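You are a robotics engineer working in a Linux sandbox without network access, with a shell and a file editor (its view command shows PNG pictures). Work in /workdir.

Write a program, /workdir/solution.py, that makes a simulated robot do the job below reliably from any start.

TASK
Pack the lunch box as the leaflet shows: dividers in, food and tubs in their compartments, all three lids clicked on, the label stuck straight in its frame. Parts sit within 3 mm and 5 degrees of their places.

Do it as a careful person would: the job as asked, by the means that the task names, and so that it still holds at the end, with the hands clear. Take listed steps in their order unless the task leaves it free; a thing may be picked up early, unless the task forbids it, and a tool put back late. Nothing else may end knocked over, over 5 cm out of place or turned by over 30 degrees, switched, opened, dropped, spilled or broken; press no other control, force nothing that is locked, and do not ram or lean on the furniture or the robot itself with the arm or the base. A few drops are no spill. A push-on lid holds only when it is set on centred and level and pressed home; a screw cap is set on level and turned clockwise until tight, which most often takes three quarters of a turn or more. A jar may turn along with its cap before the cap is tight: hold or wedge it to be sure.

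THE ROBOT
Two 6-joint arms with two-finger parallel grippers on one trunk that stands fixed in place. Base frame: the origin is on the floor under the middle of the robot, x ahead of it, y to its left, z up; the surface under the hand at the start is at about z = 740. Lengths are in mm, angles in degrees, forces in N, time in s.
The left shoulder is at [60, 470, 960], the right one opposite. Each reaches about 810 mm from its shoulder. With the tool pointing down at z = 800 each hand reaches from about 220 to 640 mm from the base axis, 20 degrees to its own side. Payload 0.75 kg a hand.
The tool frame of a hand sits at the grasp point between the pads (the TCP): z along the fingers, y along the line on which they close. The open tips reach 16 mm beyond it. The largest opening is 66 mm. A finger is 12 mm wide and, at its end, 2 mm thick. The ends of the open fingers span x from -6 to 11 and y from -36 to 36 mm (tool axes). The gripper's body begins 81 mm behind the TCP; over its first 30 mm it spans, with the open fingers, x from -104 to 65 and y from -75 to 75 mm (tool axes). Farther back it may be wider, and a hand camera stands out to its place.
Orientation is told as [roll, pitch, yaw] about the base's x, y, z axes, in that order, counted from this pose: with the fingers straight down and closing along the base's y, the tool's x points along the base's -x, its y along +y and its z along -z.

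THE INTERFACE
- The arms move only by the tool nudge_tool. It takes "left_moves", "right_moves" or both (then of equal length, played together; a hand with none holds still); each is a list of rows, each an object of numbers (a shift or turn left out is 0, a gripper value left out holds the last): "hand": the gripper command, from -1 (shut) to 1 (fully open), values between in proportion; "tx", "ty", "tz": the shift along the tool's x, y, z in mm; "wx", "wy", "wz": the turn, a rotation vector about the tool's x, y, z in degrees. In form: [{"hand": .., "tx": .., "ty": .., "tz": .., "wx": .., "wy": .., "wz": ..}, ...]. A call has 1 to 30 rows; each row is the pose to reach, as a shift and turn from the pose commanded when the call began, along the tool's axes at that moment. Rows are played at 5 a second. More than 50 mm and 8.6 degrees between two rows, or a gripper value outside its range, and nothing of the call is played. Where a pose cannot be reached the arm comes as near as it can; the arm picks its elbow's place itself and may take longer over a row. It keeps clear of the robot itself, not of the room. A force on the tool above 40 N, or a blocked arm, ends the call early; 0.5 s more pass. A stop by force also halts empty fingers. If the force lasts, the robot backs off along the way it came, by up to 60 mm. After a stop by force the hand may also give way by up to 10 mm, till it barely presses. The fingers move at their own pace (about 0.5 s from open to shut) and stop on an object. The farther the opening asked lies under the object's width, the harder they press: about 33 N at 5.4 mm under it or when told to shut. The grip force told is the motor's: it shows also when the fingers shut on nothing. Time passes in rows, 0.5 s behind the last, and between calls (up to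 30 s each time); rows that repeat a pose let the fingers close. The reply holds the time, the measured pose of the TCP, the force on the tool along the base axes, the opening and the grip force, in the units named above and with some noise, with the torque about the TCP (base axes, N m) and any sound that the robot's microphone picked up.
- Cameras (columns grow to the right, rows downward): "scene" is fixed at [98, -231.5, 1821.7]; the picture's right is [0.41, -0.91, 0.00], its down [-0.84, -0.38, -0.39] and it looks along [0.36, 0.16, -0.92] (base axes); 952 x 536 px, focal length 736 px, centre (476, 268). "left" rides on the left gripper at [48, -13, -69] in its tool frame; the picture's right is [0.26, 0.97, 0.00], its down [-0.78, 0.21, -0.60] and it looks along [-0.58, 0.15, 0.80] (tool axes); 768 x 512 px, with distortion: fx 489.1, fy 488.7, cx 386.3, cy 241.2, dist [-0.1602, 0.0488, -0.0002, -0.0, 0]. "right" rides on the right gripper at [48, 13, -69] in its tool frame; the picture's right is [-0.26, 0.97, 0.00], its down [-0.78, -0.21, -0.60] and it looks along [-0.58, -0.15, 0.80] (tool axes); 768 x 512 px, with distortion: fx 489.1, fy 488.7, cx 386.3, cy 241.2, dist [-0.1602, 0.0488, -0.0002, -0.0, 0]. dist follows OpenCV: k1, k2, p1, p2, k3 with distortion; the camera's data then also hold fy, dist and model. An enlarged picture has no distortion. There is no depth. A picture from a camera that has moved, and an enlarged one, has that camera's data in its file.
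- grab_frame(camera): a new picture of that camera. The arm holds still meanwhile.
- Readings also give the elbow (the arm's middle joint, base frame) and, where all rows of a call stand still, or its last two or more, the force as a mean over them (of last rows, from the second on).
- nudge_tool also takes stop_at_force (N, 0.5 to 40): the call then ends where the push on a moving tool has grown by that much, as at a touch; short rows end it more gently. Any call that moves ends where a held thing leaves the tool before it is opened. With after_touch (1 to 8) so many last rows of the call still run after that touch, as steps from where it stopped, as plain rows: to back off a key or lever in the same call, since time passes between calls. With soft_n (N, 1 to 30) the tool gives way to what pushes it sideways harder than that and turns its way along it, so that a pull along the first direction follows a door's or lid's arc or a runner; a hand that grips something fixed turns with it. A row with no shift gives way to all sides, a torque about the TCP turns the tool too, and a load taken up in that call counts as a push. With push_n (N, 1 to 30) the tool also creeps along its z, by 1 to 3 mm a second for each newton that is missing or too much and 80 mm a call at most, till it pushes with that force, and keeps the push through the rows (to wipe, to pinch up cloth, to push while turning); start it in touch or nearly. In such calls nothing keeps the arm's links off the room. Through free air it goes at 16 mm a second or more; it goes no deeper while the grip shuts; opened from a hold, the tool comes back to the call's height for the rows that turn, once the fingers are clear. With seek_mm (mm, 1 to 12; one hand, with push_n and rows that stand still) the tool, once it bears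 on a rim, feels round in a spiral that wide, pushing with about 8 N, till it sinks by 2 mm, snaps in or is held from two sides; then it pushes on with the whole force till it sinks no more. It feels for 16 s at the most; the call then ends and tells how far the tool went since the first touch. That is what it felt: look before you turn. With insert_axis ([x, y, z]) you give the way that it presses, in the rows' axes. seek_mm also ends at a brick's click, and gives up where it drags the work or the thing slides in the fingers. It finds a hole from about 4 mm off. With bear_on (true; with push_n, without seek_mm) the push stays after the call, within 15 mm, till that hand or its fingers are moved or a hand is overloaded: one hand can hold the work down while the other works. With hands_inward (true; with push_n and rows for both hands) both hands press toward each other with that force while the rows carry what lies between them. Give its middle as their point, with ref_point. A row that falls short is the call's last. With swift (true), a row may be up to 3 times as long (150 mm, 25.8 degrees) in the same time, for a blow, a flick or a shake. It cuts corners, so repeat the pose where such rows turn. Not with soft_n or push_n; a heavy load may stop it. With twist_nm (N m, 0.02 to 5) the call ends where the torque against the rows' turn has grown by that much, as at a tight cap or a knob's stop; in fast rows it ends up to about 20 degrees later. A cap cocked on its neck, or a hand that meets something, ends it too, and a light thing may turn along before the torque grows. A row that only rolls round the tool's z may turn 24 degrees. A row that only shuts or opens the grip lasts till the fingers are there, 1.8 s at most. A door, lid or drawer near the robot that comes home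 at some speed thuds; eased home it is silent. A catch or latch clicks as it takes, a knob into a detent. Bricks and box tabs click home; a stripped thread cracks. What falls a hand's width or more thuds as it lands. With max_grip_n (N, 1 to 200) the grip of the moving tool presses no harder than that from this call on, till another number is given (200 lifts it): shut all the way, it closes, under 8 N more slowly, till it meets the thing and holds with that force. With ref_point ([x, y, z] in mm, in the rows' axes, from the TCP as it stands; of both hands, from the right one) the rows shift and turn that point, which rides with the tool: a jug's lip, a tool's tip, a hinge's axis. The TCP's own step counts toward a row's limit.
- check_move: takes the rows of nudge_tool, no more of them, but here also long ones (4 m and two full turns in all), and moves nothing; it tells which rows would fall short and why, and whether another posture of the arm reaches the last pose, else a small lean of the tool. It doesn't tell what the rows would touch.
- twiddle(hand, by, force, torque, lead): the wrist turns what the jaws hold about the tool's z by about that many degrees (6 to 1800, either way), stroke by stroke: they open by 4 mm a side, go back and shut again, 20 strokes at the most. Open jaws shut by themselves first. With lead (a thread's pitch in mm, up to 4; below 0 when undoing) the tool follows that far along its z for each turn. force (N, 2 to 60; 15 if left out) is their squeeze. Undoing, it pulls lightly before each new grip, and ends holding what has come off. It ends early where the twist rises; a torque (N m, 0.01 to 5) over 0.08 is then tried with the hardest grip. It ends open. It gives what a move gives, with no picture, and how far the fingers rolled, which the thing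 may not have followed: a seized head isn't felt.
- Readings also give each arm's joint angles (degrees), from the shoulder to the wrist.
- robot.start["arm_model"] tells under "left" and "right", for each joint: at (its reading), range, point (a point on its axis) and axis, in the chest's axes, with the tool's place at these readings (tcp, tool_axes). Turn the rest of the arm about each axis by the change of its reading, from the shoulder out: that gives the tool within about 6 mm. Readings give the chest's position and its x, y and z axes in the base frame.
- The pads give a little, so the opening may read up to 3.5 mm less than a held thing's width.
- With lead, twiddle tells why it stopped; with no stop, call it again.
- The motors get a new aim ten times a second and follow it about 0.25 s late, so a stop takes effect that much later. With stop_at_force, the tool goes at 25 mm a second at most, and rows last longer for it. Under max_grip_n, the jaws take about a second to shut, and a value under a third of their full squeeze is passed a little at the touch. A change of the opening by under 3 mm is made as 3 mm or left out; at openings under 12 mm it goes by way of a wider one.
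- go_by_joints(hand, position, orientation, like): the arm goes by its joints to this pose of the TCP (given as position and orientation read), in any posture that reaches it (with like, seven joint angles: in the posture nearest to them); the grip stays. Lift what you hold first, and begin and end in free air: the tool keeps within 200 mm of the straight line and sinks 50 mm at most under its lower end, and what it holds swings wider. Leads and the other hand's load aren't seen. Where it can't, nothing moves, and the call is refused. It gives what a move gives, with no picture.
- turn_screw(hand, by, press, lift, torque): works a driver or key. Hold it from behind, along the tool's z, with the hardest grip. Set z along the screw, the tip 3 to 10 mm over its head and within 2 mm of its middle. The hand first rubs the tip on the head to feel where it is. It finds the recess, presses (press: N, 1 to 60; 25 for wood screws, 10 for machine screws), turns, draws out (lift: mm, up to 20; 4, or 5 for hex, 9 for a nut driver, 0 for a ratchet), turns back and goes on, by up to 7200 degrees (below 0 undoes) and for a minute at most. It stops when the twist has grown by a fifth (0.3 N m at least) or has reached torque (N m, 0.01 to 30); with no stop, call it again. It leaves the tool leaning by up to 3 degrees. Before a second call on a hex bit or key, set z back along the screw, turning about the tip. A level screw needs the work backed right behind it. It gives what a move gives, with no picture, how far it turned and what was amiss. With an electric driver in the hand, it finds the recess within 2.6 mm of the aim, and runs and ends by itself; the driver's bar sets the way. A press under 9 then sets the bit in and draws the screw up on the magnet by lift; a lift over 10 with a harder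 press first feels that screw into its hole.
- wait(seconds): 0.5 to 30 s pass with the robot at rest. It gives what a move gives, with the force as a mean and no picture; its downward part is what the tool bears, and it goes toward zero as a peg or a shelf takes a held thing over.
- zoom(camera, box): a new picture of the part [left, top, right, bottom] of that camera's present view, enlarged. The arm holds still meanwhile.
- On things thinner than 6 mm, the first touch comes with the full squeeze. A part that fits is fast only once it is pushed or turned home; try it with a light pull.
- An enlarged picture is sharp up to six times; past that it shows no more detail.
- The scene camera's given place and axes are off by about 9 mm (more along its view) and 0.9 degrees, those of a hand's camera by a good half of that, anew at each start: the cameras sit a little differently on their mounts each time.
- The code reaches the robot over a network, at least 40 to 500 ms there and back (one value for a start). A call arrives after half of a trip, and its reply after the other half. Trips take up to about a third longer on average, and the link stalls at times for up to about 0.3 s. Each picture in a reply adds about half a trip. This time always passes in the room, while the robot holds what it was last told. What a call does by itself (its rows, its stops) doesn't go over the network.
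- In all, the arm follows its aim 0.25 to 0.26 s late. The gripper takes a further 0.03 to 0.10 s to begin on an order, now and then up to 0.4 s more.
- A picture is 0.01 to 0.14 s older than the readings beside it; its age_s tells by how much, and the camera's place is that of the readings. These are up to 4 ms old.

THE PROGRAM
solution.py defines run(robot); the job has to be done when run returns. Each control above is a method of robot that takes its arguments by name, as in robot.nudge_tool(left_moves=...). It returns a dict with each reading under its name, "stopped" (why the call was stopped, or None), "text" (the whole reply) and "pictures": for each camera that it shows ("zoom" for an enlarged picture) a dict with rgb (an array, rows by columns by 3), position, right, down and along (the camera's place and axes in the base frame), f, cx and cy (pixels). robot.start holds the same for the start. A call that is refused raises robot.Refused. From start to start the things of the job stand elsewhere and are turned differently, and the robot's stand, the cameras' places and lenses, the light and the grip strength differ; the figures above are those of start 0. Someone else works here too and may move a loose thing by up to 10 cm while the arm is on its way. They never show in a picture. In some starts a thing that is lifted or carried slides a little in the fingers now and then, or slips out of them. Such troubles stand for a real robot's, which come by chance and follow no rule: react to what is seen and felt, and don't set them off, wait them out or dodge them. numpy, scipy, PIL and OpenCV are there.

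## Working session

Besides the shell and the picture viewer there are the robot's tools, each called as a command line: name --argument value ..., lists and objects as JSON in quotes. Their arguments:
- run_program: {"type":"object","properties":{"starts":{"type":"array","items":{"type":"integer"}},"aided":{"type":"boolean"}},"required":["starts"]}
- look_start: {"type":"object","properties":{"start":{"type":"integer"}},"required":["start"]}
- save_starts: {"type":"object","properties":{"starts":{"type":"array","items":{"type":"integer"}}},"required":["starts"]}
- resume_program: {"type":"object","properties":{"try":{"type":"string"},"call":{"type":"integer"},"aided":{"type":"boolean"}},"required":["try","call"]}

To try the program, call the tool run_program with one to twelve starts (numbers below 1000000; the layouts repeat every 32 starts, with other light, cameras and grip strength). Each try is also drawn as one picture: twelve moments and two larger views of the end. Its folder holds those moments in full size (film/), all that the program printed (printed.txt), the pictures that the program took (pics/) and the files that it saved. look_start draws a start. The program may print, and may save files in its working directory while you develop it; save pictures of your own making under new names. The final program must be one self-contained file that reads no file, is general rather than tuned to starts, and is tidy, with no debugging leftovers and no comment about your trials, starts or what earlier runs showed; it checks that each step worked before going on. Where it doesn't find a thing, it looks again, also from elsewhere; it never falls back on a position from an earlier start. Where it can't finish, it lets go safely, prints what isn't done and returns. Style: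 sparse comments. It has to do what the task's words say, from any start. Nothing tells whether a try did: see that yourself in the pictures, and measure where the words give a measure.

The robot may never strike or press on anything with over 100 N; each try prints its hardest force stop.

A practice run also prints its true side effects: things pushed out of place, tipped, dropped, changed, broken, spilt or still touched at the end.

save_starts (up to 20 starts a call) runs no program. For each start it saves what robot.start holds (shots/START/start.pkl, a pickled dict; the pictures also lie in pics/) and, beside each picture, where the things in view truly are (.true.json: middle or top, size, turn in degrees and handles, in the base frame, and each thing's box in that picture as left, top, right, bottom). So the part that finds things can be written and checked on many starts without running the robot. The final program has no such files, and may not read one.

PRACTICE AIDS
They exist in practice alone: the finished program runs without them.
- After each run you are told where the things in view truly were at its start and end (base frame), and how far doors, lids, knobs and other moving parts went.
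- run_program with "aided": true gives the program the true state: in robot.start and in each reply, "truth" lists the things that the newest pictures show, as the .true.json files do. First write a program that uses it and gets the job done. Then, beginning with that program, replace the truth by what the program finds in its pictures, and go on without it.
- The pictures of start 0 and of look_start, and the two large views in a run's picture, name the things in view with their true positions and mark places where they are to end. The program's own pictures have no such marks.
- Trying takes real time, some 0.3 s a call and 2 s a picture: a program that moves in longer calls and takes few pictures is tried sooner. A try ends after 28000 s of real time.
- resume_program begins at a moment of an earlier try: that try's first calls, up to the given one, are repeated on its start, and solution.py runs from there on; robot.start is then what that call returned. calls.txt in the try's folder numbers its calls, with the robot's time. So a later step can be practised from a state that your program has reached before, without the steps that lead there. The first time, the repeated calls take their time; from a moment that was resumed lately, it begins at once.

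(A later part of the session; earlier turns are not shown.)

```bash
cd /workdir; cat src/60_cell.py src/80_lids.py
```

```text
# ---------------------------------------------------------------- seeing and moving

# Where to look first: the middle and half size of a part of the table, counted from the box.
ZONES = [((235, 0), (115, 250), (LONG, SHORT)), ((-40, 365), (150, 195), (CROQUETTE, RIB, BITE, ROLL)),
         ((195, 210), (225, 135), (SAUCE, RADISH, TUB_LID)), ((215, 445), (205, 125), (SAUCE, RADISH, TUB_LID)),
         ((85, -295), (200, 120), (LABEL, BIG_LID))]
CARRY = TABLE + 64
FLOORS = {LONG: 6.0, SHORT: 6.0, CROQUETTE: FLOOR, RIB: FLOOR, BITE: FLOOR, ROLL: FLOOR, LABEL: 75.5}


class Cell:
    """The robot with its calibrated cameras, and what it knows of the things."""

    def __init__(self, robot, things):
        self.robot, self.things = robot, things
        self.right, self.left = self.arms = [Arm(robot, "right"), Arm(robot, "left")]
        self.scene_pose = told_pose(robot.start["pictures"]["scene"])
        self.scene_white = np.ones(3)
        self.wide = self.home = self.tray = None
        self.box = Thing(LUNCH_BOX)
        self.fixtures, self.leaflet = [], []

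    def of_kind(self, *kinds):
        return [thing for thing in self.things if thing.kind in kinds]

    def solids(self, *without):
        solids = self.fixtures + [PLATFORM]
        if self.box.kind is CLOSED_BOX:
            solids += [solid_of(CLOSED_BOX, self.box.pose)]
            solids += [Solid(self.box.pose * Pose([x, 0, CLOSED_BOX.height]), 7, 42, 16) for x in (-80, 80)]
        elif self.box.pose:
            solids += walls(self.box.pose, *BOX, 3)
        if self.tray:
            solids += walls(self.tray, *TRAY, 5)
        return solids + [solid_of(thing.kind, thing.pose) for thing in self.things if thing.pose and thing not in without]

    def route(self, arm, start, end, points, load):
        """A way by the joints that keeps these points of the tool clear of everything."""
        solids = self.solids(load) + [Solid(standing(0, 0, 0), 2000, 2000, TABLE)]
        if self.box.pose:
            solids.append(solid_of(LUNCH_BOX, self.box.pose))
        needed = clearance([arm.forward(start), arm.forward(end)], points, solids, 22.0).min() - 2
        for lift in (0, 1.5, 3, 5, 8, 12, 18, 26):
            path = arm.arc(start, end, lift)
            between = [(p + q) / 2 for p, q in zip([start] + path, path)]
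            if clearance([arm.forward(q) for q in path + between], points, solids).min() >= needed:
                break
        return path

    def aloft(self, arm, q, points, level):
        """The posture above q in which these points of the tool clear a level, drawn in as far as that takes."""
        pose = arm.forward(q)
        rise = level - pose(points)[:, 2].min()
        if rise < 3:
            return q
        inward = unit((arm.shoulder - pose.p) * [1, 1, 0])
        for back in range(0, 200, 3):
            high = arm.joints(pose.up(rise).shifted(inward * back), q, 2, 1)
            if high is not None:
                return high
        raise Failed("the %s hand can't rise" % arm.side)

    def travel(self, arm, goal, load=None, held=None, gap=None, level=CARRY):
        """Rises, goes by the joints and comes down on a pose or posture; held is the load's pose in tool axes."""
        end = arm.joints(goal, None, 1, 1) if isinstance(goal, Pose) else goal
        if end is None:
            raise Failed("the %s hand can't reach its place" % arm.side)
        points = hand_points(round(max(arm.gap, arm.width, gap or 0)))
        if load:
            points = np.vstack([points, held(surface(load.kind))])
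        first, last = (self.aloft(arm, q, points, level) for q in (arm.q, end))
        path = arm.line(arm.forward(first), 100) + self.route(arm, first, last, points, load)
        path += arm.line(arm.forward(end), 90, last) if last is not end else []
        if not arm.track(path, gap) or norm(arm.pose.p - arm.forward(end).p) > 18:
            raise Mishap("the %s hand was stopped on its way" % arm.side)

    def park(self, arm, posture=READY):
        arm.offset = arm.calibrated
        for _ in range(3):
            if np.abs(arm.q - posture).max() < 4:
                return
            try:
                self.travel(arm, posture, level=CARRY + 15)
            except Mishap as mishap:
                dbg("   mishap", mishap)
                continue

    def masked(self, view, own=None):
        for arm in self.arms:
            for part in arm_parts(arm, arm.q)[:4 if arm is own else None]:
                view.hide(part, 5 if own else 4 * view.pixels_per_mm(part[0]))
        if not own:
            dark = cv2.morphologyEx(np.uint8(view.rgb.max(2) < 0.62 * view.brightness), cv2.MORPH_CLOSE, np.ones((11, 11)))
            view.hidden &= cv2.dilate(dark, np.ones((7, 7))) > 0
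        return view

    def covering(self, arm, q):
        """The share of the big lid's frame that the arm would hide from the scene camera."""
        frame, covered = self.wide.project(self.box.pose.up(55)(BIG_LID.marks[0, ::12]), self.scene_pose), set()
        for part in arm_parts(arm, q):
            hull = cv2.convexHull(np.float32(self.wide.project(part, self.scene_pose)))
            covered |= {k for k, uv in enumerate(frame) if cv2.pointPolygonTest(hull, tuple(uv), False) > 0}
        return len(covered) / len(frame)

    def scene(self, centre=None, half=None):
        """The scene camera's view, enlarged round a place if one is given."""
        if centre is not None:
            a, b = np.broadcast_to(half, 2)
            uv = self.wide.project(block((-a, a), (-b, b), (0, 60)) + np.r_[centre[:2], TABLE], self.scene_pose)
            uv = np.clip(uv, 0, self.wide.size)
            if np.ptp(uv, axis=0).min() > 20:
                reply = self.robot.zoom(camera="scene", box=[int(v) for v in np.r_[uv.min(0), uv.max(0)]])
                view = View(reply["pictures"]["zoom"], self.scene_pose, self.scene_white)
                return self.masked(view)
        self.wide = View(self.robot.grab_frame(camera="scene")["pictures"]["scene"], self.scene_pose, self.scene_white)
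        return self.masked(self.wide)

    def glance(self, arm):
        picture = arm.picture()
        return self.masked(View(picture, arm.pose * arm.mount, arm.white), arm)

    def trimmed_glance(self, arm, *covers):
        """A glance, after which the arm's offsets suit its present posture by what it sees of the rim and the dividers."""
        view = self.glance(arm)
        blocked, start = view.hidden.copy(), view.pose
        for points in covers:
            view.hide(points, 10)
        red, grey = (cv2.GaussianBlur(image, (0, 0), 1.0) for image in
                     (vividness(view.rgb, 1, view.brightness) / 0.3, view.grey / (0.08 * view.brightness)))
        marks = [(grey, rim_outline(self.box.pose, start.p))]
        for thing in self.things:
            if thing.box and isinstance(thing.kind, Divider):
                marks.append((red, placed(thing.pose, silhouette(thing.kind.hull, thing.pose.inv()(start.p), 3.0))))
            elif thing.box:
                view.hide(thing.pose(thing.kind.hull), 8)
        parts = [(view, image, 0.25, lambda y, outline=outline: placed(start * (arm.forward(arm.q + y) * arm.mount).inv(), outline))
                 for image, outline in marks]
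        x, _, hits, in_sight = fit_edges(parts, [0.35, 0.25, 0.3, 0.7, 0.7, 0.7], (28, 14, 6, 3), slack=1.5)
        dbg("   trim", arm.pose.to(arm.forward(arm.q + x)), hits, in_sight)
        if hits > max(25, 0.25 * in_sight):
            arm.offset = arm.offset + x
        view.pose, view.hidden = arm.pose * arm.mount, blocked
        return view

    def scene_on_box(self, box):
        """Where the scene camera is if the box stands as given, or None."""
        close = self.scene(box.p, 160)
        rim, sigma = placed(box, RIM), [9, 9, 16, 0.5, 0.5, 0.7]
        close.pose = best_shifts(close, close.grey, rim, 48, 3.0)[0]
        pose, _, hits, in_sight = fit_camera(close, close.grey, rim, 2, (12, 6, 3, 2, 2), sigma)
        dbg("   scene", self.scene_pose.to(pose), hits, in_sight)
        return pose if hits > 0.7 * max(in_sight, 100) else None

    def calibrate(self):
        for arm in self.arms:
            self.park(arm, ASIDE)
        for _ in range(4):
            box = find_box(self.scene())
            before = box and self.scene_on_box(box)
            if not before:
                continue
            self.scene_white = table_tint(self.wide, box)
            self.box.put(box)
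            calibration, agreed = Calibration(self.arms, box), True
            for arm in self.arms:
                agreed = calibration.run(arm) and agreed
                self.park(arm, ASIDE)
            dbg("calibration", calibration.x, np.linalg.norm(calibration.errors(calibration.x), axis=1), calibration.apply(calibration.x), [a.play for a in self.arms])
            after = self.scene_on_box(box)
            rim = box(RIM[0])
            if agreed and after and np.abs((before.inv()(rim) - after.inv()(rim))[:, :2]).max() < 1.5:
                self.box.put(calibration.box)
                self.home = calibration.box.p
                self.scene_pose = calibration.box * box.inv() * after
                return
        raise Failed("the cameras couldn't be calibrated on the box")

    def taken(self, kind, pose, by):
        """Whether another thing is known to stand there."""
        if by is self.box or by.box and isinstance(kind, Divider):
            return False
        others = [thing for thing in self.things if thing.pose and thing is not by and abs(thing.pose.p[2] - pose.p[2]) < 15
                  and not (thing.box and isinstance(thing.kind, Divider))]
        return any(Solid(thing.pose, *thing.kind.half, 100, thing.kind.corner).distance(pose.p + 20 * UP)
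                   < max(10, kind.half[1] / 3) for thing in others)

    def sight(self, view, thing, candidates):
        """The first of a search's candidates that is free and fits the thing's outline, or None."""
        kind = thing.look
        for score, pose in candidates[:8]:
            if score > 0.22 and not self.taken(kind, pose, thing):
                pose, fitting, visible = fit_pose(kind, pose, [view], reach=2.5)
                dbg("      sight", kind.name, pose.p, "%.1f score %.2f fit %.2f vis %.2f like %.2f" % (pose.yaw, score, fitting, visible, kind.likeness(view, pose)), truth_of("", pose.p))
                if fitting > (0.8 if kind in (LUNCH_BOX, CLOSED_BOX, LABEL) else 0.3 + 0.3 / kind.rough ** 2) and visible > 0.2:
                    return pose
        return None

    def resight(self, view, thing, reach, turn):
        """Corrects the pose of a thing that stands about where it did. Returns whether it is seen."""
        slotted = thing.box and isinstance(thing.kind, Divider)
        pose = self.sight(view, thing, [(1, thing.pose)]) if slotted or thing is self.box else None
        if not pose and not slotted:
            pose = self.sight(view, thing, search(view, thing.look, thing.pose.p, reach, thing.pose.p[2], thing.pose.yaw, turn, 0.35))
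        if pose:
            thing.put(Pose(pose.p, thing.pose.R) if thing.kind.round or not turn else pose, thing.box)
        return bool(pose)

    def track_box(self):
        """A close view of the box; finds it anew if it has been moved."""
        for attempt in range(4):
            view = self.scene(self.box.pose.p, 105 + 35 * np.abs(self.box.pose.R[:2, 0]))
            if self.resight(view, self.box, 12, 4):
                return view
            for arm in self.arms * (attempt == 1):
                self.park(arm, ASIDE)
            self.resight(self.scene(self.box.pose.p, 260), self.box, 130, 50)
        raise Failed("the box isn't to be found")

    def floor_at(self, p):
        for pose, half in ((self.box.pose, BOX), (self.tray, TRAY)):
            if pose and (np.abs(pose.inv()(p))[:2] < half[:2]).all():
                return TABLE + FLOOR
        return TABLE

    def seek(self, view, thing, centre, half):
        """Looks for a lost thing in a view. Returns whether it is found."""
        kind = thing.kind
        floor = TABLE + FLOORS.get(kind, 0.0) * (kind in (LONG, SHORT, LABEL))
        pose = self.sight(view, thing, search(view, kind, centre, half, floor, thing.last.yaw if thing.last else -90))
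        if not pose:
            return False
        sight = pose(UP * kind.level) - view.pose.p
        pose = pose.shifted(sight * (max(floor, self.floor_at(pose.p)) - floor) / sight[2])
        inside = (np.abs(self.box.pose.inv()(pose.p))[:2] < BOX[:2]).all()
        thing.put(pose, self.box if inside else None)
        return True

    def find(self, thing):
        """Looks round where a thing was last seen and where its kind is laid out, then with the arms elsewhere."""
        areas = [(thing.last.p, np.array([130, 130]))] if thing.last else []
        areas += [(self.home[:2] + shift, np.add(half, 60)) for shift, half, kinds in ZONES if thing.kind in kinds]
        for posture in (READY, ASIDE):
            for arm in self.arms:
                self.park(arm, posture)
            for centre, half in areas:
                if self.seek(self.scene(centre, half + thing.kind.half[0]), thing, centre, half):
                    return
        raise Failed("the %s isn't to be found" % thing.kind.name)

    def update(self, thing):
        """Makes sure of where a loose thing and its neighbours stand."""
        centre = thing.pose.p
        view = self.scene(centre, 130)
        for other in self.things:
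            if other.pose and not other.box and norm((other.pose.p - centre)[:2]) < 110:
                if view.shows(other.pose(other.kind.hull)).mean() > 0.9 and not self.resight(view, other, 6, 4):
                    other.lose()
        for other in self.things:
            if not other.pose:
                self.find(other)

    def survey(self):
        for shift, half, kinds in ZONES:
            centre, half = self.home[:2] + shift, np.array(half, float)
            view = self.scene(centre, half + 25)
            for kind in kinds:
                missing = [thing for thing in self.of_kind(kind) if not thing.pose]
                candidates = missing and search(view, kind, centre, half, TABLE + FLOORS.get(kind, 0.0), -90,
                                                30 if isinstance(kind, Divider) else 90)
                for thing in missing:
                    thing.put(self.sight(view, thing, candidates))
        self.furnish()

    def furnish(self):
        """Places the tray, the rack, the leaflet and the dispenser by the things that they hold."""
        food = [thing.pose.p[:2] for thing in self.of_kind(CROQUETTE, RIB, BITE, ROLL) if thing.pose]
        if len(food) > 4:
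            centre, size, angle = cv2.minAreaRect(np.float32(food))
            self.tray = standing(*centre, TABLE, angle + 90 * (size[0] < size[1]))
        dividers = [thing.pose for thing in self.of_kind(LONG, SHORT) if thing.pose]
< truncated lines 283-286 >
...        back = max(pose.p[0] for pose in dividers) + 60
            self.leaflet = [Solid(Pose([back, middle[1], TABLE], ry(15)) * Pose([50, 0, 0]), 50, 270, 320)]
        label = self.of_kind(LABEL)[0]
        if label.pose:
            if label.pose.R[0, 1] < 0:
                label.put(label.pose * Pose(R=rz(180)))
            self.fixtures.append(Solid(label.pose * Pose([0, 53, TABLE - label.pose.p[2]]), 59, 55, 75))


def surface(kind):
    """Points on a thing's surface."""
    if len(kind.hull) > 8:
        return kind.hull[::2]
    return block(*(np.linspace(-h, h, int(h / 8) + 2) for h in kind.half), (0, kind.height))


# ---------------------------------------------------------------- lids and label

TIP = np.array([2.5, 0.0, 16.2])
# The label bends at its thirds; it is pinched this deep at its near end.
FOLD, DEPTH = 70 / 3, 10.5


def pinch(turn, flip):
    """The tool's pose about the label's near fold."""
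    R = rz(90 + turn) @ np.array([[0.0, 0, 1], [1, 0, 0], [0, 1, 0]]) @ rz(flip)
    return Pose([0, DEPTH - FOLD, 0], R) * Pose(-TIP)


def peeling(label, grip, slope):
    """The opening, and the tool's poses: before the label, round its end, bending that up, gripping it, and lifted."""
    tangent, fold = np.tan(np.radians(slope)), label * Pose([0, FOLD - 35, 0], rx(-slope))
    depth = 8.5 + 4.5 * tangent
    gap = depth * tangent + 10.5
    around = fold * Pose(rx(slope) @ [0, -FOLD, 0] + [0, FOLD + depth - DEPTH, gap / 2 - 4.5]) * grip
    rise = 4.5 * np.hypot(1, tangent) + FOLD * np.sin(max(0, np.radians(slope) - np.arcsin(min(1, gap / 2 / FOLD))))
    return gap, around * Pose([0, 0, -22]), around, around.up(rise), fold * grip, (fold * grip).up(22)


def laying(frame, grip, steep, slope):
    """The tool's pose at which the label's far edge lies on its line and its far third has this slope.

    Below zero that third lies flat and the middle one comes down too.
    """
    far, middle = max(slope, 0), max((steep + 1.9 * slope) / 2.9, 2)
    return frame * Pose([0, 35, 0] + (rx(-far) + rx(-middle)) @ [0, -FOLD, 0], rx(-steep)) * grip


def level(pose, z):
    return standing(*pose.p[:2], z, pose.yaw)


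class Job(Packer):
    def fingertips(self, point):
        """The arm and the tool's pose that best put the shut fingers on a point from above."""
        options = []
        for arm, pitch in itertools.product(self.arms, (0, 10, 20, 30)):
            tool = Pose(point, rz(bearing(point - arm.shoulder)) @ ry(-pitch) @ DOWNWARD) * Pose(-TIP)
            found = reach_cost(arm, tool, 40)
            if found:
                options.append((found[0] + pitch / 4, len(options), arm, tool))
        if not options:
            raise Failed("no hand reaches the place to press")
        return min(options)[2:]

    def poise(self, point):
        arm, tool = self.fingertips(point)
        self.travel(arm, tool.up(22), gap=0, level=CARRY + 15)
        arm.go(tool.up(7), speed=40)
        arm.settle(tool.up(7), 1.0, TIP, 1.5, 1.5)
        return arm, tool

    def press(self, point):
        """Presses harder and harder on a point until something snaps."""
        arm, tool = self.poise(point)
        q, snaps = arm.joints(tool, arm.q, 0.5, 0.0), arm.snaps
        for force in range(0, 55, 5):
            start, end = arm.command, arm.pressing(q, TIP, force)
            done = arm.send([start + (end - start) * part for part in (0.4, 0.8, 1.0)])
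            dbg("      press", force, tool.to(arm.pose), arm.force)
            if arm.snaps > snaps or not done:
                break
        arm.send([arm.pressing(q, TIP, 0)] * done + [q])
        arm.go(tool.up(20), speed=50)
        self.park(arm)

    def clicked_on(self, lid):
        """Sets a lid on and presses it. Returns whether it was heard to snap."""
        snaps = sum(arm.snaps for arm in self.arms)
        self.fetch(lid)
        view = self.track_box() if lid.kind is TUB_LID else self.scene(lid.pose.p, 140)
        seen = self.resight(view, lid, 10, 4)
        dbg("   lid lies", seen, lid.place.to(lid.seat), true_seat(lid))
        if lid.miss()[0] < (5 if lid.kind is TUB_LID else 20):
            self.press(lid.pose(UP * lid.kind.height))
        return sum(arm.snaps for arm in self.arms) > snaps

    def cap(self, tub, contents):
        """Clicks a round lid on a tub; from then on the two are one thing."""
        lid = self.of_kind(TUB_LID)[0]
        for _ in range(5):
            lid.place = tub.seat.up(25.5)
            if self.clicked_on(lid):
                self.things.remove(lid)
                tub.kind, tub.seat = CAPPED_TUB, level(lid.seat, FLOOR)
                self.inspect()
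                return self.pack(contents)
            self.fetch(lid, aside=True)
            self.inspect()
            self.pack(contents)
        raise Failed("the lid doesn't click on the %s" % tub.kind.name)

    def close(self):
        """Clicks the big lid on; from then on the box is known by the lid's frame."""
        lid = self.of_kind(BIG_LID)[0]
        for _ in range(5):
            if self.clicked_on(lid):
                yaw = self.box.pose.yaw
                self.things = self.of_kind(LABEL)
                self.box.kind = CLOSED_BOX
                self.box.put(standing(*lid.pose.p[:2], TABLE, yaw + wrap(lid.pose.yaw - yaw, 180)))
                return
        raise Failed("the big lid doesn't click on")

    def frame(self):
        return self.box.pose.up(CLOSED_BOX.height)

    def label_plan(self, label):
        """The arm, its grip, and how steep the label's end is as it is taken and as it is laid."""
        solids = self.solids(label) + [Solid(standing(0, 0, 0), 2000, 2000, TABLE)]

        def cost(arm, tools, gap):
            joints = [arm.joints(tool, None, 10, 6) for tool in tools]
            span = min(norm(tool([0, 0, -arm.hand]) - arm.shoulder) for tool in tools)
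            if any(q is None for q in joints) or span < 220 or np.ptp(joints, axis=0).max() > 70:
                return np.inf
            points = hand_points(round(gap))
            room = clearance(tools, points[points[:, 2] < -25], solids).min()
            bend = min(abs(q[4]) for q in joints)
            if room < 6 or bend < 11:
                return np.inf
            return max(0, 18 - room) ** 2 / 12 + max(0, 22 - bend) ** 2 / 15 + max(0, 235 - span) / 5 + (joints[0][5] / 150) ** 4

        options = []
        for arm, turn, flip in itertools.product(self.arms, (0, -12, 12, -24, 24), (180, 0)):
            grip = pinch(turn, flip)
            takes = [(cost(arm, poses, gap) + ((slope - 25) / 14) ** 2, slope) for slope in range(15, 56, 5)
                     for gap, *poses in [peeling(label.pose, grip, slope)]]
            lays = [(cost(arm, [laying(self.frame(), grip, steep, slope) for slope in (steep, -90)], 8)
                     + ((steep - 55 - flip / 30) / 14) ** 2, steep) for steep in range(55, 86, 5)]
            options.append((min(takes)[0] + min(lays)[0] + (turn / 12) ** 2, len(options), arm, grip, min(takes)[1], min(lays)[1]))
        dbg("label plan", min(options)[:2], min(options)[4:])
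        if min(options)[0] == np.inf:
            raise Failed("the label can't be brought to its frame")
        return min(options)[2:]

    def peel(self, label, arm, grip, slope):
        gap, before = peeling(label.pose, grip, slope)[:2]
        self.travel(arm, before, gap=gap, level=CARRY + 30)
        pose, fitting, visible = fit_pose(LABEL, label.pose, [self.glance(arm)], [4, 4, 3, 0.5, 0.5, 2], 9.0)
        dbg("   label", label.pose.to(pose), "fit %.2f vis %.2f" % (fitting, visible), truth_of("label"))
        if fitting < 0.6 or visible < 0.25:
            raise Mishap("the label isn't where it was")
        _, before, around, bending, gripping, lifted = peeling(pose, grip, slope)
        arm.go(before, around * Pose([0, 0, -7]), speed=30)
        arm.settle(around * Pose([0, 0, -7]), 1.5, TIP, 1.5, 1.5)
        arm.go(around, bending, gripping, speed=25, free=False)
        dbg("   pinch", gripping.to(arm.pose), arm.width, self.glance(arm) and truth_of("label"))
        arm.set_gap(0)
        dbg("   pinched", gripping.to(arm.pose), arm.width, self.glance(arm) and truth_of("label"))
        arm.go(lifted, speed=20, free=False)

    def frame_seen(self, views, frame):
        """The frame's pose by its thin lines in these views, or None."""
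        lines = [view.ridges(6, frame.p) for view in views]
        found = search(lines[-1], CLOSED_BOX, frame.p, 10, frame.p[2] - CLOSED_BOX.height, frame.yaw, 3)
        if not found:
            return None
        box, fitting, visible = fit_pose(CLOSED_BOX, found[0][1], lines, [4, 4, 1, 0.02, 0.02, 3], 2.5, found[0][1].up(CLOSED_BOX.height))
        dbg("      frame", frame.to(box * Pose(UP * CLOSED_BOX.height)), "fit %.2f vis %.2f" % (fitting, visible), [round(float(score), 2) for score, _ in found[:3]])
        return box * Pose(UP * CLOSED_BOX.height) if fitting > 0.35 and visible > 0.25 else None

    def label_miss(self, view, frame, slope):
        """Where the label would come to lie, in the frame's axes, by its red band."""
        edge = Pose([0, BAND.half[1], 0])
        tilted = Pose(R=rx(-slope)) * edge.inv()
        band = frame * Pose([0, 35, 0]) * tilted
        for _, pose in search(view, BAND, band.p, 18, band.p[2], band.yaw, 12)[:2]:
            line = frame * level(frame.inv() * pose * edge, 0)
            band, fitting, visible = fit_pose(BAND, line * tilted, [view], [4, 4, 0.4, 5 if slope else 1, 1, 5], 4.0, line)
            miss = level(frame.inv() * band * edge, 0) * Pose([0, -35, 0])
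            dbg("      band", miss.p, "%.1f tilt %.0f fit %.2f vis %.2f" % (miss.yaw, band.tilt, fitting, visible), truth_of("label"), truth_of("cream"))
            if fitting > 0.6 and visible > 0.4:
                return miss
        raise Mishap("the label isn't seen over its frame")

    def lay(self, label, arm, grip, steep):
        """Steers the label while only its far edge touches, lowers it, and lets go once it lies right."""
        frame = aim = self.frame()
        self.travel(arm, laying(aim, grip, steep, steep).up(10), label, (Pose([0, FOLD - 35, 0]) * grip).inv(), level=CARRY + 30)
        views, slope, landings = [], steep - 40, 0
        for step in range(14):
            tool = laying(aim, grip, steep, slope)
            if slope > 0:
                arm.go(*[laying(aim, grip, steep, steep)] * (step == 0), tool, speed=25)
                arm.settle(tool, 0.7 if step else 2.0, TIP, 1.2, 0.8)
            else:
                arm.go(*(laying(aim, grip, steep, part) for part in (6, 0, -12)), tool, speed=15, free=False)
                landings += 1
            views = views[-2:] + [self.glance(arm)]
            frame = self.frame_seen(views, frame) or frame
            miss = self.label_miss(views[-1], frame, max(slope, 0))
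            off = max(norm(miss.p) / 3, abs(miss.yaw) / 5)
            if slope < 0 and (off < 0.55 + 0.1 * landings or step > 10):
                break
            if slope < 0:
                arm.go(*(laying(aim, grip, steep, part) for part in (-12, 0, 14)), speed=15, free=False)
                slope = 14
                continue
            # What the label is off along its length comes of how deep it is gripped.
            aim = level(arm.pose * tool.inv() * aim, frame.p[2]) * miss.inv()
            deeper = np.array([0, (frame.inv() * aim).p[1], 0])
            aim, grip = aim * Pose(-deeper), grip.shifted(deeper)
            slope = -90 if slope < 18 and (off < 0.35 or step > 10) else 14
        arm.set_gap(8)
        away = tool.shifted(aim.R @ [0, -9, 0]) * Pose([0, 0, -12])
        arm.go(away, away.up(25), speed=20)
        label.put(self.frame(), self.box)

    def rub_down(self):
        spots = [self.frame()([x, y, 0]) for y in (FOLD, 0, -FOLD) for x in (-12, 12)]
        arm, first = self.poise(spots[0])
        commands = []
        for spot in spots:
            tool = first.shifted(spot - spots[0])
            above, q = (arm.joints(tool.up(height), arm.q, 0.5, 0.0) for height in (8, 0))
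            commands += [above] * 2 + [arm.pressing(q, TIP, force) for force in (0, 6, 10, 10, 10, 0)] + [above]
        arm.send(commands)
        arm.go(tool.up(25), speed=50)
        self.park(arm)

    def stick(self):
        label, peeled = self.of_kind(LABEL)[0], False
        for _ in range(4):
            checkpoint(self)
            try:
                self.track_box()
                peeled = peeled and not self.resight(self.scene(label.pose.p, 90), label, 8, 4)
                if not peeled:
                    self.update(label)
                    arm, grip, slope, steep = self.label_plan(label)
                    self.peel(label, arm, grip, slope)
                    peeled = True
                self.lay(label, arm, grip, steep)
                break
            except Mishap as mishap:
                dbg("   mishap", mishap)
                self.park(self.right)
                self.park(self.left)
        else:
            raise Failed("the label isn't on the lid")
        self.rub_down()
        view = self.track_box()
        miss = self.label_miss(view, self.frame_seen([view], self.frame()) or self.frame(), 0)
        if norm(miss.p) > 3 or abs(miss.yaw) > 5:
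            raise Failed("the label doesn't lie straight in its frame")

    def let_go(self):
        """Sets down whatever a hand still holds and takes the hands away."""
        for arm in self.arms:
            try:
                if arm.gap == 0 and arm.width > 0.8:
                    arm.go(arm.pose.up(TABLE + 8 - arm.pose(TIP)[2]), speed=25, free=False, stop_at_force=8)
                    arm.set_gap(min(OPENING, arm.width + 12))
                self.park(arm)
            except Failed:
                continue

    def run(self):
        contents = [thing for thing in self.things if thing.kind not in (TUB_LID, BIG_LID, LABEL)]
        self.calibrate()
        self.survey()
        for arm in self.arms:
            self.park(arm)
        self.pack(contents)
        for tub in self.of_kind(RADISH, SAUCE):
            self.cap(tub, contents)
        self.close()
        self.stick()


def leaflet():
    """The things in the order of packing. X runs along the box to the right, Y to the back."""
    return [Thing(LONG), Thing(SHORT, -40, yaw=90), Thing(SHORT, 40, yaw=90),
            Thing(CROQUETTE, -80, 43), Thing(RIB, 0, 43),
            Thing(BITE, 61, 61.5), Thing(BITE, 100, 61.5), Thing(BITE, 80.5, 25),
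            Thing(ROLL, -80, -63), Thing(ROLL, -80, -23),
            Thing(RADISH, 0, -43), Thing(SAUCE, 80, -43), Thing(TUB_LID), Thing(TUB_LID),
            Thing(BIG_LID, z=BOX[2] - SKIRT), Thing(LABEL)]


def run(robot):
    job = Job(robot, leaflet())
    try:
        job.run()
        print("The lunch box is packed, closed and labelled.")
    except (Failed, robot.Refused) as reason:
        print("Not finished: %s." % reason)
        job.let_go()
```

```bash
cd /workdir; cat src/40_things.py src/50_plan.py
```

```text
# ---------------------------------------------------------------- things

FLOOR = 4.0
TRAY = np.array([144.0, 84.5, 12.0])
LYING = np.array([6.0, 6.0, 0.01, 0.01, 0.01, 8.0])


def block(xs, ys, zs):
    return np.array(list(itertools.product(xs, ys, zs)), float)


def turned(*rings):
    return np.vstack([circle(radius, z, 48)[0] for radius, z in rings])


def lump(a, b, height, power, upright):
    """A superellipsoid."""
    ring = circle(1, 0, 48)[0]
    ring = ring / (np.abs(ring) ** power).sum(1, keepdims=True) ** (1 / power) * [a, b, 0]
    return np.vstack([ring * (1 - abs(t) ** upright) ** (1 / upright) + UP * (1 + t) * height / 2
                      for t in np.sin(np.linspace(-1.45, 1.45, 13))])


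def silhouette(hull, eye, step):
    """The outline of a convex body, seen from a place."""
    middle = hull.mean(0)
    sight = unit(middle - eye)
    side = unit(np.cross(sight, [0.3, 0.9, 0.1]))
    flat = (hull - eye) @ np.array([side, np.cross(sight, side)]).T * (norm(middle - eye) / ((hull - eye) @ sight))[:, None]
    order = cv2.convexHull(np.float32(flat), returnPoints=False).ravel()
    order = np.r_[order, order[0]]
    way = np.r_[0, np.cumsum(np.linalg.norm(np.diff(flat[order], axis=0), axis=1))]
    marks = np.arange(step / 2, way[-1], step)
    points = np.column_stack([np.interp(marks, way, hull[order, k]) for k in range(3)])
    along = unit(np.diff(hull[order], axis=0))[np.searchsorted(way, marks) - 1]
    outward = unit(np.cross(along, points - eye))
    outward *= np.sign(((points - middle) * outward).sum(1))[:, None]
    return np.stack([points, outward, np.cross(unit(points - eye), outward)])


class Kind:
    """A convex shape that stands on its origin and is gripped across its y.

    colour: red against the table's brightness, green over red and blue over red, then how far each of these and its
    mottling may stray. channels: the mix of colours in which it
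    is brighter than its ground, by at least contrast. marks: edges to use in place of its silhouette. rough: how far
    its true outline strays, in mm. width: the opening that the fingers read on it.
    """

    def __init__(self, name, hull, colour=None, channels=(0, 0, -1), contrast=0.2, marks=None, rough=1.0,
                 round=False, squeeze=200.0, hold=14.0, width=2.0):
        self.name, self.hull, self.colour, self.channels, self.contrast = name, hull, colour, channels, contrast
        self.marks, self.rough, self.round, self.squeeze, self.hold = marks, rough, round, squeeze, hold
        self.half, self.height = np.ptp(hull[:, :2], axis=0) / 2, hull[:, 2].max()
        self.corner = 0.0 if len(hull) == 8 else self.half[1] * (1.0 if round else 0.6)
        self.level = self.height / 2 if marks is None else marks[0, 0, 2]
        self.boxed, self.width = self, width

    def outline(self, pose, eye):
        """In the thing's own axes."""
        if self.marks is not None:
            return self.marks
        return silhouette(self.hull, pose.inv()(eye), 1.0 + self.half[0] / 60)

    def image(self, rgb, brightness):
        return rgb @ np.float32(self.channels) / np.float32(brightness * self.contrast)

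    def likeness(self, view, pose):
        """How well the colour at a pose suits this kind, from 0 to 1."""
        ring = circle(1, 0, 16)[0] * np.r_[self.half, 0]
        points = pose(np.vstack([ring * part for part in (0.5, 0.6, 0.7)]) + UP * 0.85 * self.height)
        uv = view.project(points[view.shows(points)])
        if self.colour is None or len(uv) < 8:
            return float(self.colour is None)
        colours = np.array([view.sample(view.rgb[..., k], uv) for k in range(3)]) + 3
        r, g, b = np.median(colours, 1)
        mottle = np.divide(*np.percentile(colours.sum(0), (85, 15)))
        miss = np.log(np.array([r / view.brightness, g / r, b / r, mottle]) / (*self.colour[0], 1)) / self.colour[1]
        return float(np.exp(-0.5 * miss @ miss))


class Divider(Kind):
    """Known by its bright top face and its ends."""

    def __init__(self, name, length):
        a = length / 2
        super().__init__(name, block((-a, a), (-1.5, 1.5), (0, 40)), ((0.6, 0.39, 0.23), (0.6, 0.35, 0.6, 9)), (1, -1, 0),
                         0.1, rectangle(a, 1.5, 40, 0.7, 2.5), hold=28)

    def outline(self, pose, eye):
        sides = silhouette(self.hull, pose.inv()(eye), 1.5)
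        return joined([self.marks, sides[:, (np.abs(sides[0, :, 0]) > self.half[0] - 0.01) & (sides[0, :, 2] > 5)]])


class Crumbed(Kind):
    """Known by how vivid it is, which its shadow doesn't change."""

    def image(self, rgb, brightness):
        return vividness(rgb, 2, brightness) / 0.25


class Glazed(Kind):
    """Known by its upper half, since the lower one mirrors the ground."""

    def outline(self, pose, eye):
        return silhouette(self.hull[self.hull[:, 2] > 0.51 * self.height], pose.inv()(eye), 1.5)


class ClearLid(Kind):
    """Known by the bright disc inside its skirt and, from afar, by the skirt being darker than the table."""

    def outline(self, pose, eye):
        if norm(eye - pose.p) < 400:
            return self.marks
        return joined([self.marks, silhouette(self.hull, pose.inv()(eye), 1.5) * [[[1]], [[-1]], [[1]]]])


class Lidded(Kind):
    """A clear lid over the box, known by being cooler in colour than all round it."""

    def __init__(self, name, hull, hold):
        super().__init__(name, hull, rough=1.3, round=True, squeeze=12.0, hold=hold, width=55.2)
        self.level = self.height - 5.5

    def outline(self, pose, eye):
        return silhouette(self.hull[self.hull[:, 2] >= self.height - 11], pose.inv()(eye), 1.5)

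    def image(self, rgb, brightness):
        return -vividness(rgb, 2, brightness) / 0.05


class Band(Kind):
    """The label's red band, without its lettering."""

    def image(self, rgb, brightness):
        return cv2.morphologyEx(vividness(rgb, 1, brightness), cv2.MORPH_CLOSE, np.ones((9, 9))).clip(0.15) / 0.25


def vividness(rgb, channel, brightness):
    return (rgb[..., 0] - rgb[..., channel]) / (rgb[..., 0] + rgb[..., channel] + np.float32(0.1 * brightness))


def frame_marks(a, b, z):
    inner = rectangle(a - 2.4, b - 2.4, z, 2, 2)
    inner[1] *= -1
    return joined([rectangle(a, b, z, 2, 2), inner])


LONG = Divider("long divider", 239)
SHORT = Divider("short divider", 170)
CROQUETTE = Crumbed("croquette", lump(34, 26.2, 28.5, 2.5, 2.8) + [0.6, -1.1, 0], ((1.11, 0.57, 0.19), (0.4, 0.25, 0.6, 2)),
                    rough=3, squeeze=4.0, width=43.2)
RIB = Glazed("rib", lump(31.1, 19.4, 29, 4.7, 3.9) + [0.2, 0.2, 0], ((0.44, 0.53, 0.49), (0.5, 0.4, 0.5, 3)),
             rough=2, squeeze=4.0, width=36.0)
BITE = Crumbed("chicken bite", lump(17.9, 17.9, 27, 2, 2.7), ((0.82, 0.48, 0.21), (0.4, 0.25, 0.6, 2)),
               rough=3, round=True, squeeze=4.0, width=31.8)
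ROLL = Kind("rice roll", turned((18.5, 0), (18.5, 22)), ((1.38, 1, 1), (0.3, 0.1, 0.12, 1.5)), (0, 0, 1),
            marks=circle(17.7, 22, 80), round=True, squeeze=4.0, hold=15, width=32.5)
RADISH = Kind("radish tub", turned((22, 0), (25, 30)), ((1.45, 1.05, 0.94), (0.3, 0.1, 0.2, 0.3)), (0, 1, -1), 0.08,
              circle(24.8, 30, 100), round=True, squeeze=8.0, hold=22, width=47.5)
SAUCE = Kind("sauce tub", RADISH.hull, ((0.64, 0.36, 0.28), (0.5, 0.35, 0.5, 1)), (1, -0.5, -0.5), 0.1,
             RADISH.marks, round=True, squeeze=8.0, hold=22, width=47.5)
TUB_LID = ClearLid("tub lid", turned((29, 0), (29, 11)), ((1.03, 1, 1), (0.25, 0.06, 0.08, 0.2)), (0.33, 0.34, 0.33), 0.03,
                   circle(26.2, 10, 100), rough=1.3, round=True, squeeze=12.0, hold=7, width=55.2)
TUB_LID.boxed = Lidded("tub lid", TUB_LID.hull, TUB_LID.hold)
CAPPED_TUB = Lidded("closed tub", turned((22, 0), (29, 24), (29, 35)), 31)
BIG_LID = Kind("big lid", block((-127, 127), (-92.5, 92.5), (0, 12)), None, (0, 0.3, 0.7), 0.12, frame_marks(32.3, 42.3, 12),
               hold=20, width=13.1)
LABEL = Kind("label", block((-25, 25), (-35, 35), (0, 0.2)), ((1.43, 1, 1), (0.35, 0.12, 0.15, 9)), (1, 0, 0),
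             marks=rectangle(25, 35, 0, 1.5, 1.5))
BAND = Band("band", block((-25, 25), (-8.55, 8.55), (0, 0.2)), marks=rectangle(25, 8.55, 0, 1, 1))
CLOSED_BOX = Kind("box", block((-127, 127), (-92.5, 92.5), (0, 53.5)), None, BIG_LID.channels, BIG_LID.contrast,
                  frame_marks(32.3, 42.3, 53.5))
LUNCH_BOX = Kind("box", block((-123, 123), (-88.5, 88.5), (0, 50)), None, (0.33, 0.34, 0.33), 0.08, RIM)


class Thing:
    """Its place is in the box's axes; so is its seat, once it lies in the box."""

    def __init__(self, kind, x=0.0, y=0.0, z=FLOOR, yaw=0.0):
        self.kind, self.place = kind, standing(x, y, z, yaw)
        self.box = self.seat = self.last = None
        self.tries = self.placings = self.limit = 0

    @property
    def pose(self):
        return self.box.pose * self.seat if self.box else self.seat

    @property
    def look(self):
        return self.kind.boxed if self.box else self.kind

    def put(self, pose, box=None):
        self.box, self.seat = box, box.pose.inv() * pose if box else pose

    def lose(self, where=None):
        self.last = self.pose if where is None else Pose(where, (self.pose or self.last).R)
        self.put(None)

    def miss(self):
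        """How far it lies from its place, in mm and in degrees."""
        if not self.box:
            return np.inf, np.inf
        return norm((self.seat.p - self.place.p)[:2]), abs(wrap(self.seat.yaw - self.place.yaw, 180)) * (not self.kind.round)


def search(view, kind, centre, half, floor, yaw=0.0, turn=90.0, credit=0.0):
    """Likely poses of a thing that stands within a rectangle of the table, each with a score of at most 1."""
    step, found, eye = 1.5, [], view.pose.p
    half = np.broadcast_to(half, 2)
    counts = np.ceil(half / 90).astype(int)
    tile = half / counts
    reach = int(norm(kind.half) / step) + 16
    yaws = [0] if kind.round else yaw + np.linspace(-turn, turn, 2 * int(turn * kind.half.max() / kind.rough / 130) + 3)
    image = kind.image(view.rgb, view.brightness)
    for index in itertools.product(*map(range, counts)):
        middle = np.r_[centre[:2] - half + (2 * np.array(index) + 1) * tile, floor + kind.level]
        top, seen, grid = view.flat(image, middle[:2], tile + reach * step, middle[2], step)
        seen = np.float32(cv2.erode(seen.view(np.uint8), np.ones((3, 3))))
        if not seen.any():
            continue
        blur = max(0.8, 0.6 * kind.rough)
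        slope = np.stack(np.gradient(cv2.GaussianBlur(top, (0, 0), blur)))
        slope *= seen / (np.hypot(*slope) + 0.2 / blur)
        best, best_yaw = np.zeros(top.shape), np.zeros(top.shape)
        for angle in yaws:
            pose = standing(*middle[:2], floor, angle)
            outline = placed(pose, kind.outline(pose, eye))
            points, beside, ahead = (eye + (p - eye) * (middle[2] - eye[2]) / (p[:, 2:] - eye[2])
                                     for p in (outline[0], outline[0] + outline[1], outline[0] + outline[2]))
            outward = np.cross(unit(ahead - points), UP)
            outward *= np.sign(((beside - points) * outward).sum(1))[:, None]
            ends = np.abs(outline[1] @ pose.R[:, 0]) > 0.5
            weight = (1 + ends * len(ends) / max(1, ends.sum()) * isinstance(kind, Divider))
            kernel = np.zeros((3, 2 * reach + 1, 2 * reach + 1), np.float32)
            cells = tuple(np.clip(np.round((points - middle)[:, :2] / step).astype(int) + reach, 0, 2 * reach).T)
            for layer, values in zip(kernel, (-outward[:, 0], -outward[:, 1], 1)):
                np.add.at(layer, cells, values * weight / weight.sum())
            score = sum(cv2.filter2D(slope[k], -1, kernel[k]) for k in (0, 1))
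            score /= np.sqrt(np.maximum(cv2.filter2D(seen, -1, kernel[2]), 0.2))
            best_yaw[score > best] = angle
            best = np.maximum(best, score)
        peaks = (best == cv2.dilate(best, np.ones((7, 7)))) & (best > 0.15)
        for i, j in np.argwhere(peaks[reach:-reach, reach:-reach]) + reach:
            pose = standing(*grid[i, j, :2], floor, best_yaw[i, j])
            found.append((best[i, j] * max(credit, kind.likeness(view, pose)) ** 0.5, pose))
    return sorted(found, key=lambda entry: -entry[0])


def fit_pose(kind, pose, views, sigma=LYING, reach=5.0, pivot=None):
    """Lays a thing's outline on the pictures; sigma is in the axes of the pivot, or else the thing's own.

    Returns the pose, the share of the outline in sight that lies on an edge, and the share in sight.
    """
    pivot = pivot or pose
    rest = pivot.inv() * pose

    def moved(x):
        return pivot * Pose(x[:3], rot(x[3:6])) * rest

    def grown(outline, x):
        return placed(moved(x), np.stack([outline[0] + x[6] * outline[1], outline[1], outline[2]]))

    scale = max(view.pixels_per_mm(pose.p) for view in views)
    images = [cv2.GaussianBlur(kind.image(view.rgb, view.brightness), (0, 0), max(0.5, 0.2 * kind.rough * scale))
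              for view in views]
    sigma = np.r_[sigma[:3], np.multiply(sigma[3:], 0.001 if kind.round else 1), 0.1 * kind.rough]
    x, least = np.zeros(7), 0.3 / max(1.0, 0.25 * kind.rough * scale)
    for mm in (reach, max(reach / 2, kind.rough), kind.rough, kind.rough):
        outlines = [kind.outline(moved(x), view.pose.p) for view in views]
        parts = [(view, image, least, lambda y, outline=outline: grown(outline, y))
                 for view, image, outline in zip(views, images, outlines)]
        x, _, hits, in_sight = fit_edges(parts, sigma, [max(2.0, round(mm * scale))], x, max(0.6, 0.6 * (kind.rough - 1) * scale))
    dbg('      fit', kind.name, x, hits, in_sight) if globals().get('VERBOSE') else 0
    return moved(x), hits / max(in_sight, 10), in_sight / sum(outline.shape[1] for outline in outlines)


# ---------------------------------------------------------------- room and grasps

PAD = np.array([3.0, 0.0, 11.0])
HAND_BODY = [((-32, 28), (-75, 75), (-105, -81)), ((-45, 40), (-45, 45), (-215, -105)), ((38, 62), (-25, 25), (-84, -60)),
             ((-104, -45), (-24, 24), (-135, -97))]


def finger(gap, side, depths):
    return np.vstack([block(np.linspace(-1.45 - 0.35 * t, 8.47 + 0.2 * t, 4),
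                            side * (gap / 2 + np.array([0.094 * t, 1.5 + 0.44 * min(t, 58)])), [16 - t]) for t in depths])


@functools.lru_cache(64)
def hand_points(gap):
    """Points on the hand's surface, in tool axes."""
    depths = np.r_[0:48:3, 48:98:7]
    body = [block(*(np.linspace(a, b, int((b - a) / 25) + 2) for a, b in part)) for part in HAND_BODY]
    return np.vstack([finger(gap, 1, depths), finger(gap, -1, depths)] + body)


def arm_parts(arm, q):
    """The arm as convex bodies."""
    tool, q = arm.forward(q), q + arm.offset
    elbow = arm.shoulder + arm.upper * (rz(arm.sense * q[0]) @ ry(q[1] + arm.crook))[:, 2]
    cube = block(*[(-38, 38)] * 3)
    return ([tool(finger(arm.width, side, np.arange(0, 98, 4))) for side in (1, -1)]
            + [tool(block((-15, 0, 21), side * (arm.width / 2 + np.array([2.5, 16, 31])), (-30, -55, -81))) for side in (1, -1)]
            + [tool(block(*part)) for part in HAND_BODY]
            + [np.vstack([elbow + cube, end + cube]) for end in (arm.shoulder, tool([0, 0, -arm.hand]))])


class Solid:
    """A block that stands on the origin of its pose; corner rounds its upright edges and bevel its level ones."""

    def __init__(self, pose, a, b, height, corner=0.0, bevel=0.0):
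        self.pose, self.half = pose * Pose([0, 0, height / 2]), np.array([a, b, height / 2])
        self.corner, self.bevel = corner, bevel

    def distance(self, points):
        d = np.abs((points - self.pose.p) @ self.pose.R) - self.half + [self.corner, self.corner, self.bevel]
        out = np.maximum(d, 0)
        flat = np.hypot(out[..., 0], out[..., 1]) + np.minimum(d[..., :2].max(-1), 0) - self.corner + self.bevel
        return np.hypot(np.maximum(flat, 0), out[..., 2]) + np.minimum(np.maximum(flat, d[..., 2]), 0) - self.bevel

    def corners(self):
        return self.pose(block(*[(-h, h) for h in self.half]))


PLATFORM = Solid(standing(-124, 0, 0), 300, 650, 862)


def solid_of(kind, pose):
    return Solid(pose, *kind.half, kind.height, kind.corner, 11.0 * (kind.rough > 1.5))


def walls(pose, a, b, height, thickness):
    return ([Solid(pose * Pose([s * (a - thickness / 2), 0, 0]), thickness / 2, b, height) for s in (1, -1)]
            + [Solid(pose * Pose([0, s * (b - thickness / 2), 0]), a, thickness / 2, height) for s in (1, -1)])


def clearance(poses, points, solids, most=30.0):
    """For each pose, how near its points come to any of the solids."""
    cloud = np.array([pose(points) for pose in poses])
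    least = np.full(len(poses), most)
    for solid in solids:
        extent = np.abs(solid.pose.R) @ solid.half + most
        low = cloud[..., 2].min(0) < solid.pose.p[2] + extent[2]
        if low.any():
            near = (np.abs(cloud[:, low, :2] - solid.pose.p[:2]) < extent[:2]).all(-1).any(1)
            least[near] = np.minimum(least[near], solid.distance(cloud[near][:, low]).min(1))
    return least


@functools.lru_cache(None)
def grasps(kind):
    """Tool poses in the thing's axes, each as (cost, on taking it, once it hangs in the fingers)."""
    spots, rolls, pitches = [(0, 0, 0, 0), (1.5, 0, 3, 0), (4, 0, 5.5, 0)], [0], range(-40, 41, 10)
    upright = kind in (LONG, SHORT)
    if kind in (TUB_LID, CAPPED_TUB):
        spots = spots[:1]
    elif upright:
        spots = [(abs(x) / 25, x, 0, 0) for x in ((0, -40, 40) if kind is LONG else (-24, 24))]
        rolls, pitches = [0, -4, 4, -8, 8, -13, 13, -18, 18, -24, 24, -30, 30], range(-30, 31, 10)
    elif kind is BIG_LID:
        spots, pitches = [(0, x, 0, 90) for x in (-80, 80)], range(-30, 31, 10)
    elif kind.rough > 1.5:
        rolls = [0, -12, 12, -23, 23] if kind.round else [0, -6, 6]
    options = []
    for (cost, x, z, yaw), pitch, roll in itertools.product(spots, pitches, rolls):
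        rise = abs(roll) / (5 if upright else 9)
        taking = standing(x, 0, kind.hold + z + rise, yaw) * Pose(R=rx(roll) @ ry(pitch) @ DOWNWARD) * Pose(-PAD)
        hanging = standing(x, 0, kind.hold) * Pose(R=ry(pitch) @ DOWNWARD) * Pose(-PAD) if upright else taking
        cost += (pitch / 15) ** 2 + abs(pitch) / 20 + abs(roll) * (1 if upright else (1 + z) / 8)
        options.append((cost, taking, hanging))
    return sorted(options, key=lambda entry: entry[0])


def turns(kind, pose):
    return [pose * Pose(R=rz(angle)) for angle in range(0, 360, 15 if kind.round else 180)]


def reach_cost(arm, tool, rise):
    """What speaks against a posture, and its joint angles; None where the tool can't be there and rise from it."""
    span = max(norm(tool.up(z)([0, 0, -arm.hand]) - arm.shoulder) for z in (0, rise))
    spare = arm.upper + arm.fore - span
    q = arm.joints(tool, None, 4, np.array([8, 1, 8, 8, 8, 8])) if 4 < spare < 385 else None
    if q is None or q[4] < 15:
        return None
    return max(0, 30 - spare) ** 2 / 120 + max(0, 70 - spare) / 25 + (q[5] / 140) ** 4 + (q[3] / 60) ** 2, q


def stances(arm, poses, grasp, points, solids, soft):
    """The poses of a thing at which this grasp is possible, as (cost, pose, joint angles)."""
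    options = [(pose, reach_cost(arm, pose * grasp, TABLE + 65 - pose.p[2])) for pose in poses]
    options = [(pose, *found) for pose, found in options if found]
    if not options:
        return []
    tools = [pose * grasp for pose, _, _ in options]
    room, far = clearance(tools, points, solids, 8.0), clearance(tools, points, soft, 15.0)
    return [(cost + 0.5 * max(0, 5 - r) ** 2 + (15 - f) / 10, pose, q)
            for (pose, cost, q), r, f in zip(options, room, far) if r > -1.0]


class Plan:
    """One arm takes a thing and sets it down at the pose end. The tool's poses are in the thing's axes."""

    def __init__(self, cost, arm, taking, hanging, end, gap):
        self.cost, self.arm, self.taking, self.hanging, self.end, self.gap = cost, arm, taking, hanging, end, gap


def grip_width(kind):
    """The opening at which the fingers touch a thing."""
    return 14.0 if kind is BIG_LID else min(2 * kind.half[1], kind.width + 3.5 - (kind.rough > 1.5))


def best_plan(arms, kind, start, end, solids, soft, margins=(7, 4.5), dislike=None):
    """The cheapest way to bring a thing from start to end; margins are the fingers' play on each side as they take it."""
    best, narrow = None, hand_points(min(OPENING, grip_width(kind) + 2))
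    near = norm(start.p - end.p) < 15
    for (cost, taking, hanging), arm in itertools.product(grasps(kind), arms):
        if best and cost > best.cost:
            break
        ends = [entry for entry in stances(arm, turns(kind, end), hanging, narrow, solids, soft)
                if not best or cost + entry[0] < best.cost]
        lean = 180 - hanging.tilt
        for extra, margin in enumerate(margins if ends else ()):
            gap = min(OPENING, grip_width(kind) + 2 * margin)
            low = max(0, 3.2 - taking(hand_points(gap))[:, 2].min())
            starts = stances(arm, turns(kind, start), taking, np.vstack([hand_points(gap), narrow]), solids, soft)
            for (a, first, p), (b, last, q) in itertools.product(starts, ends):
                total = cost + 1.5 * extra + 2 * low ** 2 + a + b + abs(p[5] - q[5]) / 120 * (1 + lean / 8)
                total += (dislike(arm, q) if dislike else 0) + 4 * (near and abs(p[5] - q[5]) > 12)
                if not best or total < best.cost:
                    turn = start.inv() * first
                    total += 3 * (kind in (CROQUETTE, RIB) and abs(wrap(last.yaw - turn.yaw - end.yaw)) > 90)
                    if not best or total < best.cost:
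                        best = Plan(total, arm, turn * taking, turn * hanging, last * turn.inv(), gap)
            if starts and not low and min(entry[0] for entry in starts) < 1.5:
                break
    return best
```

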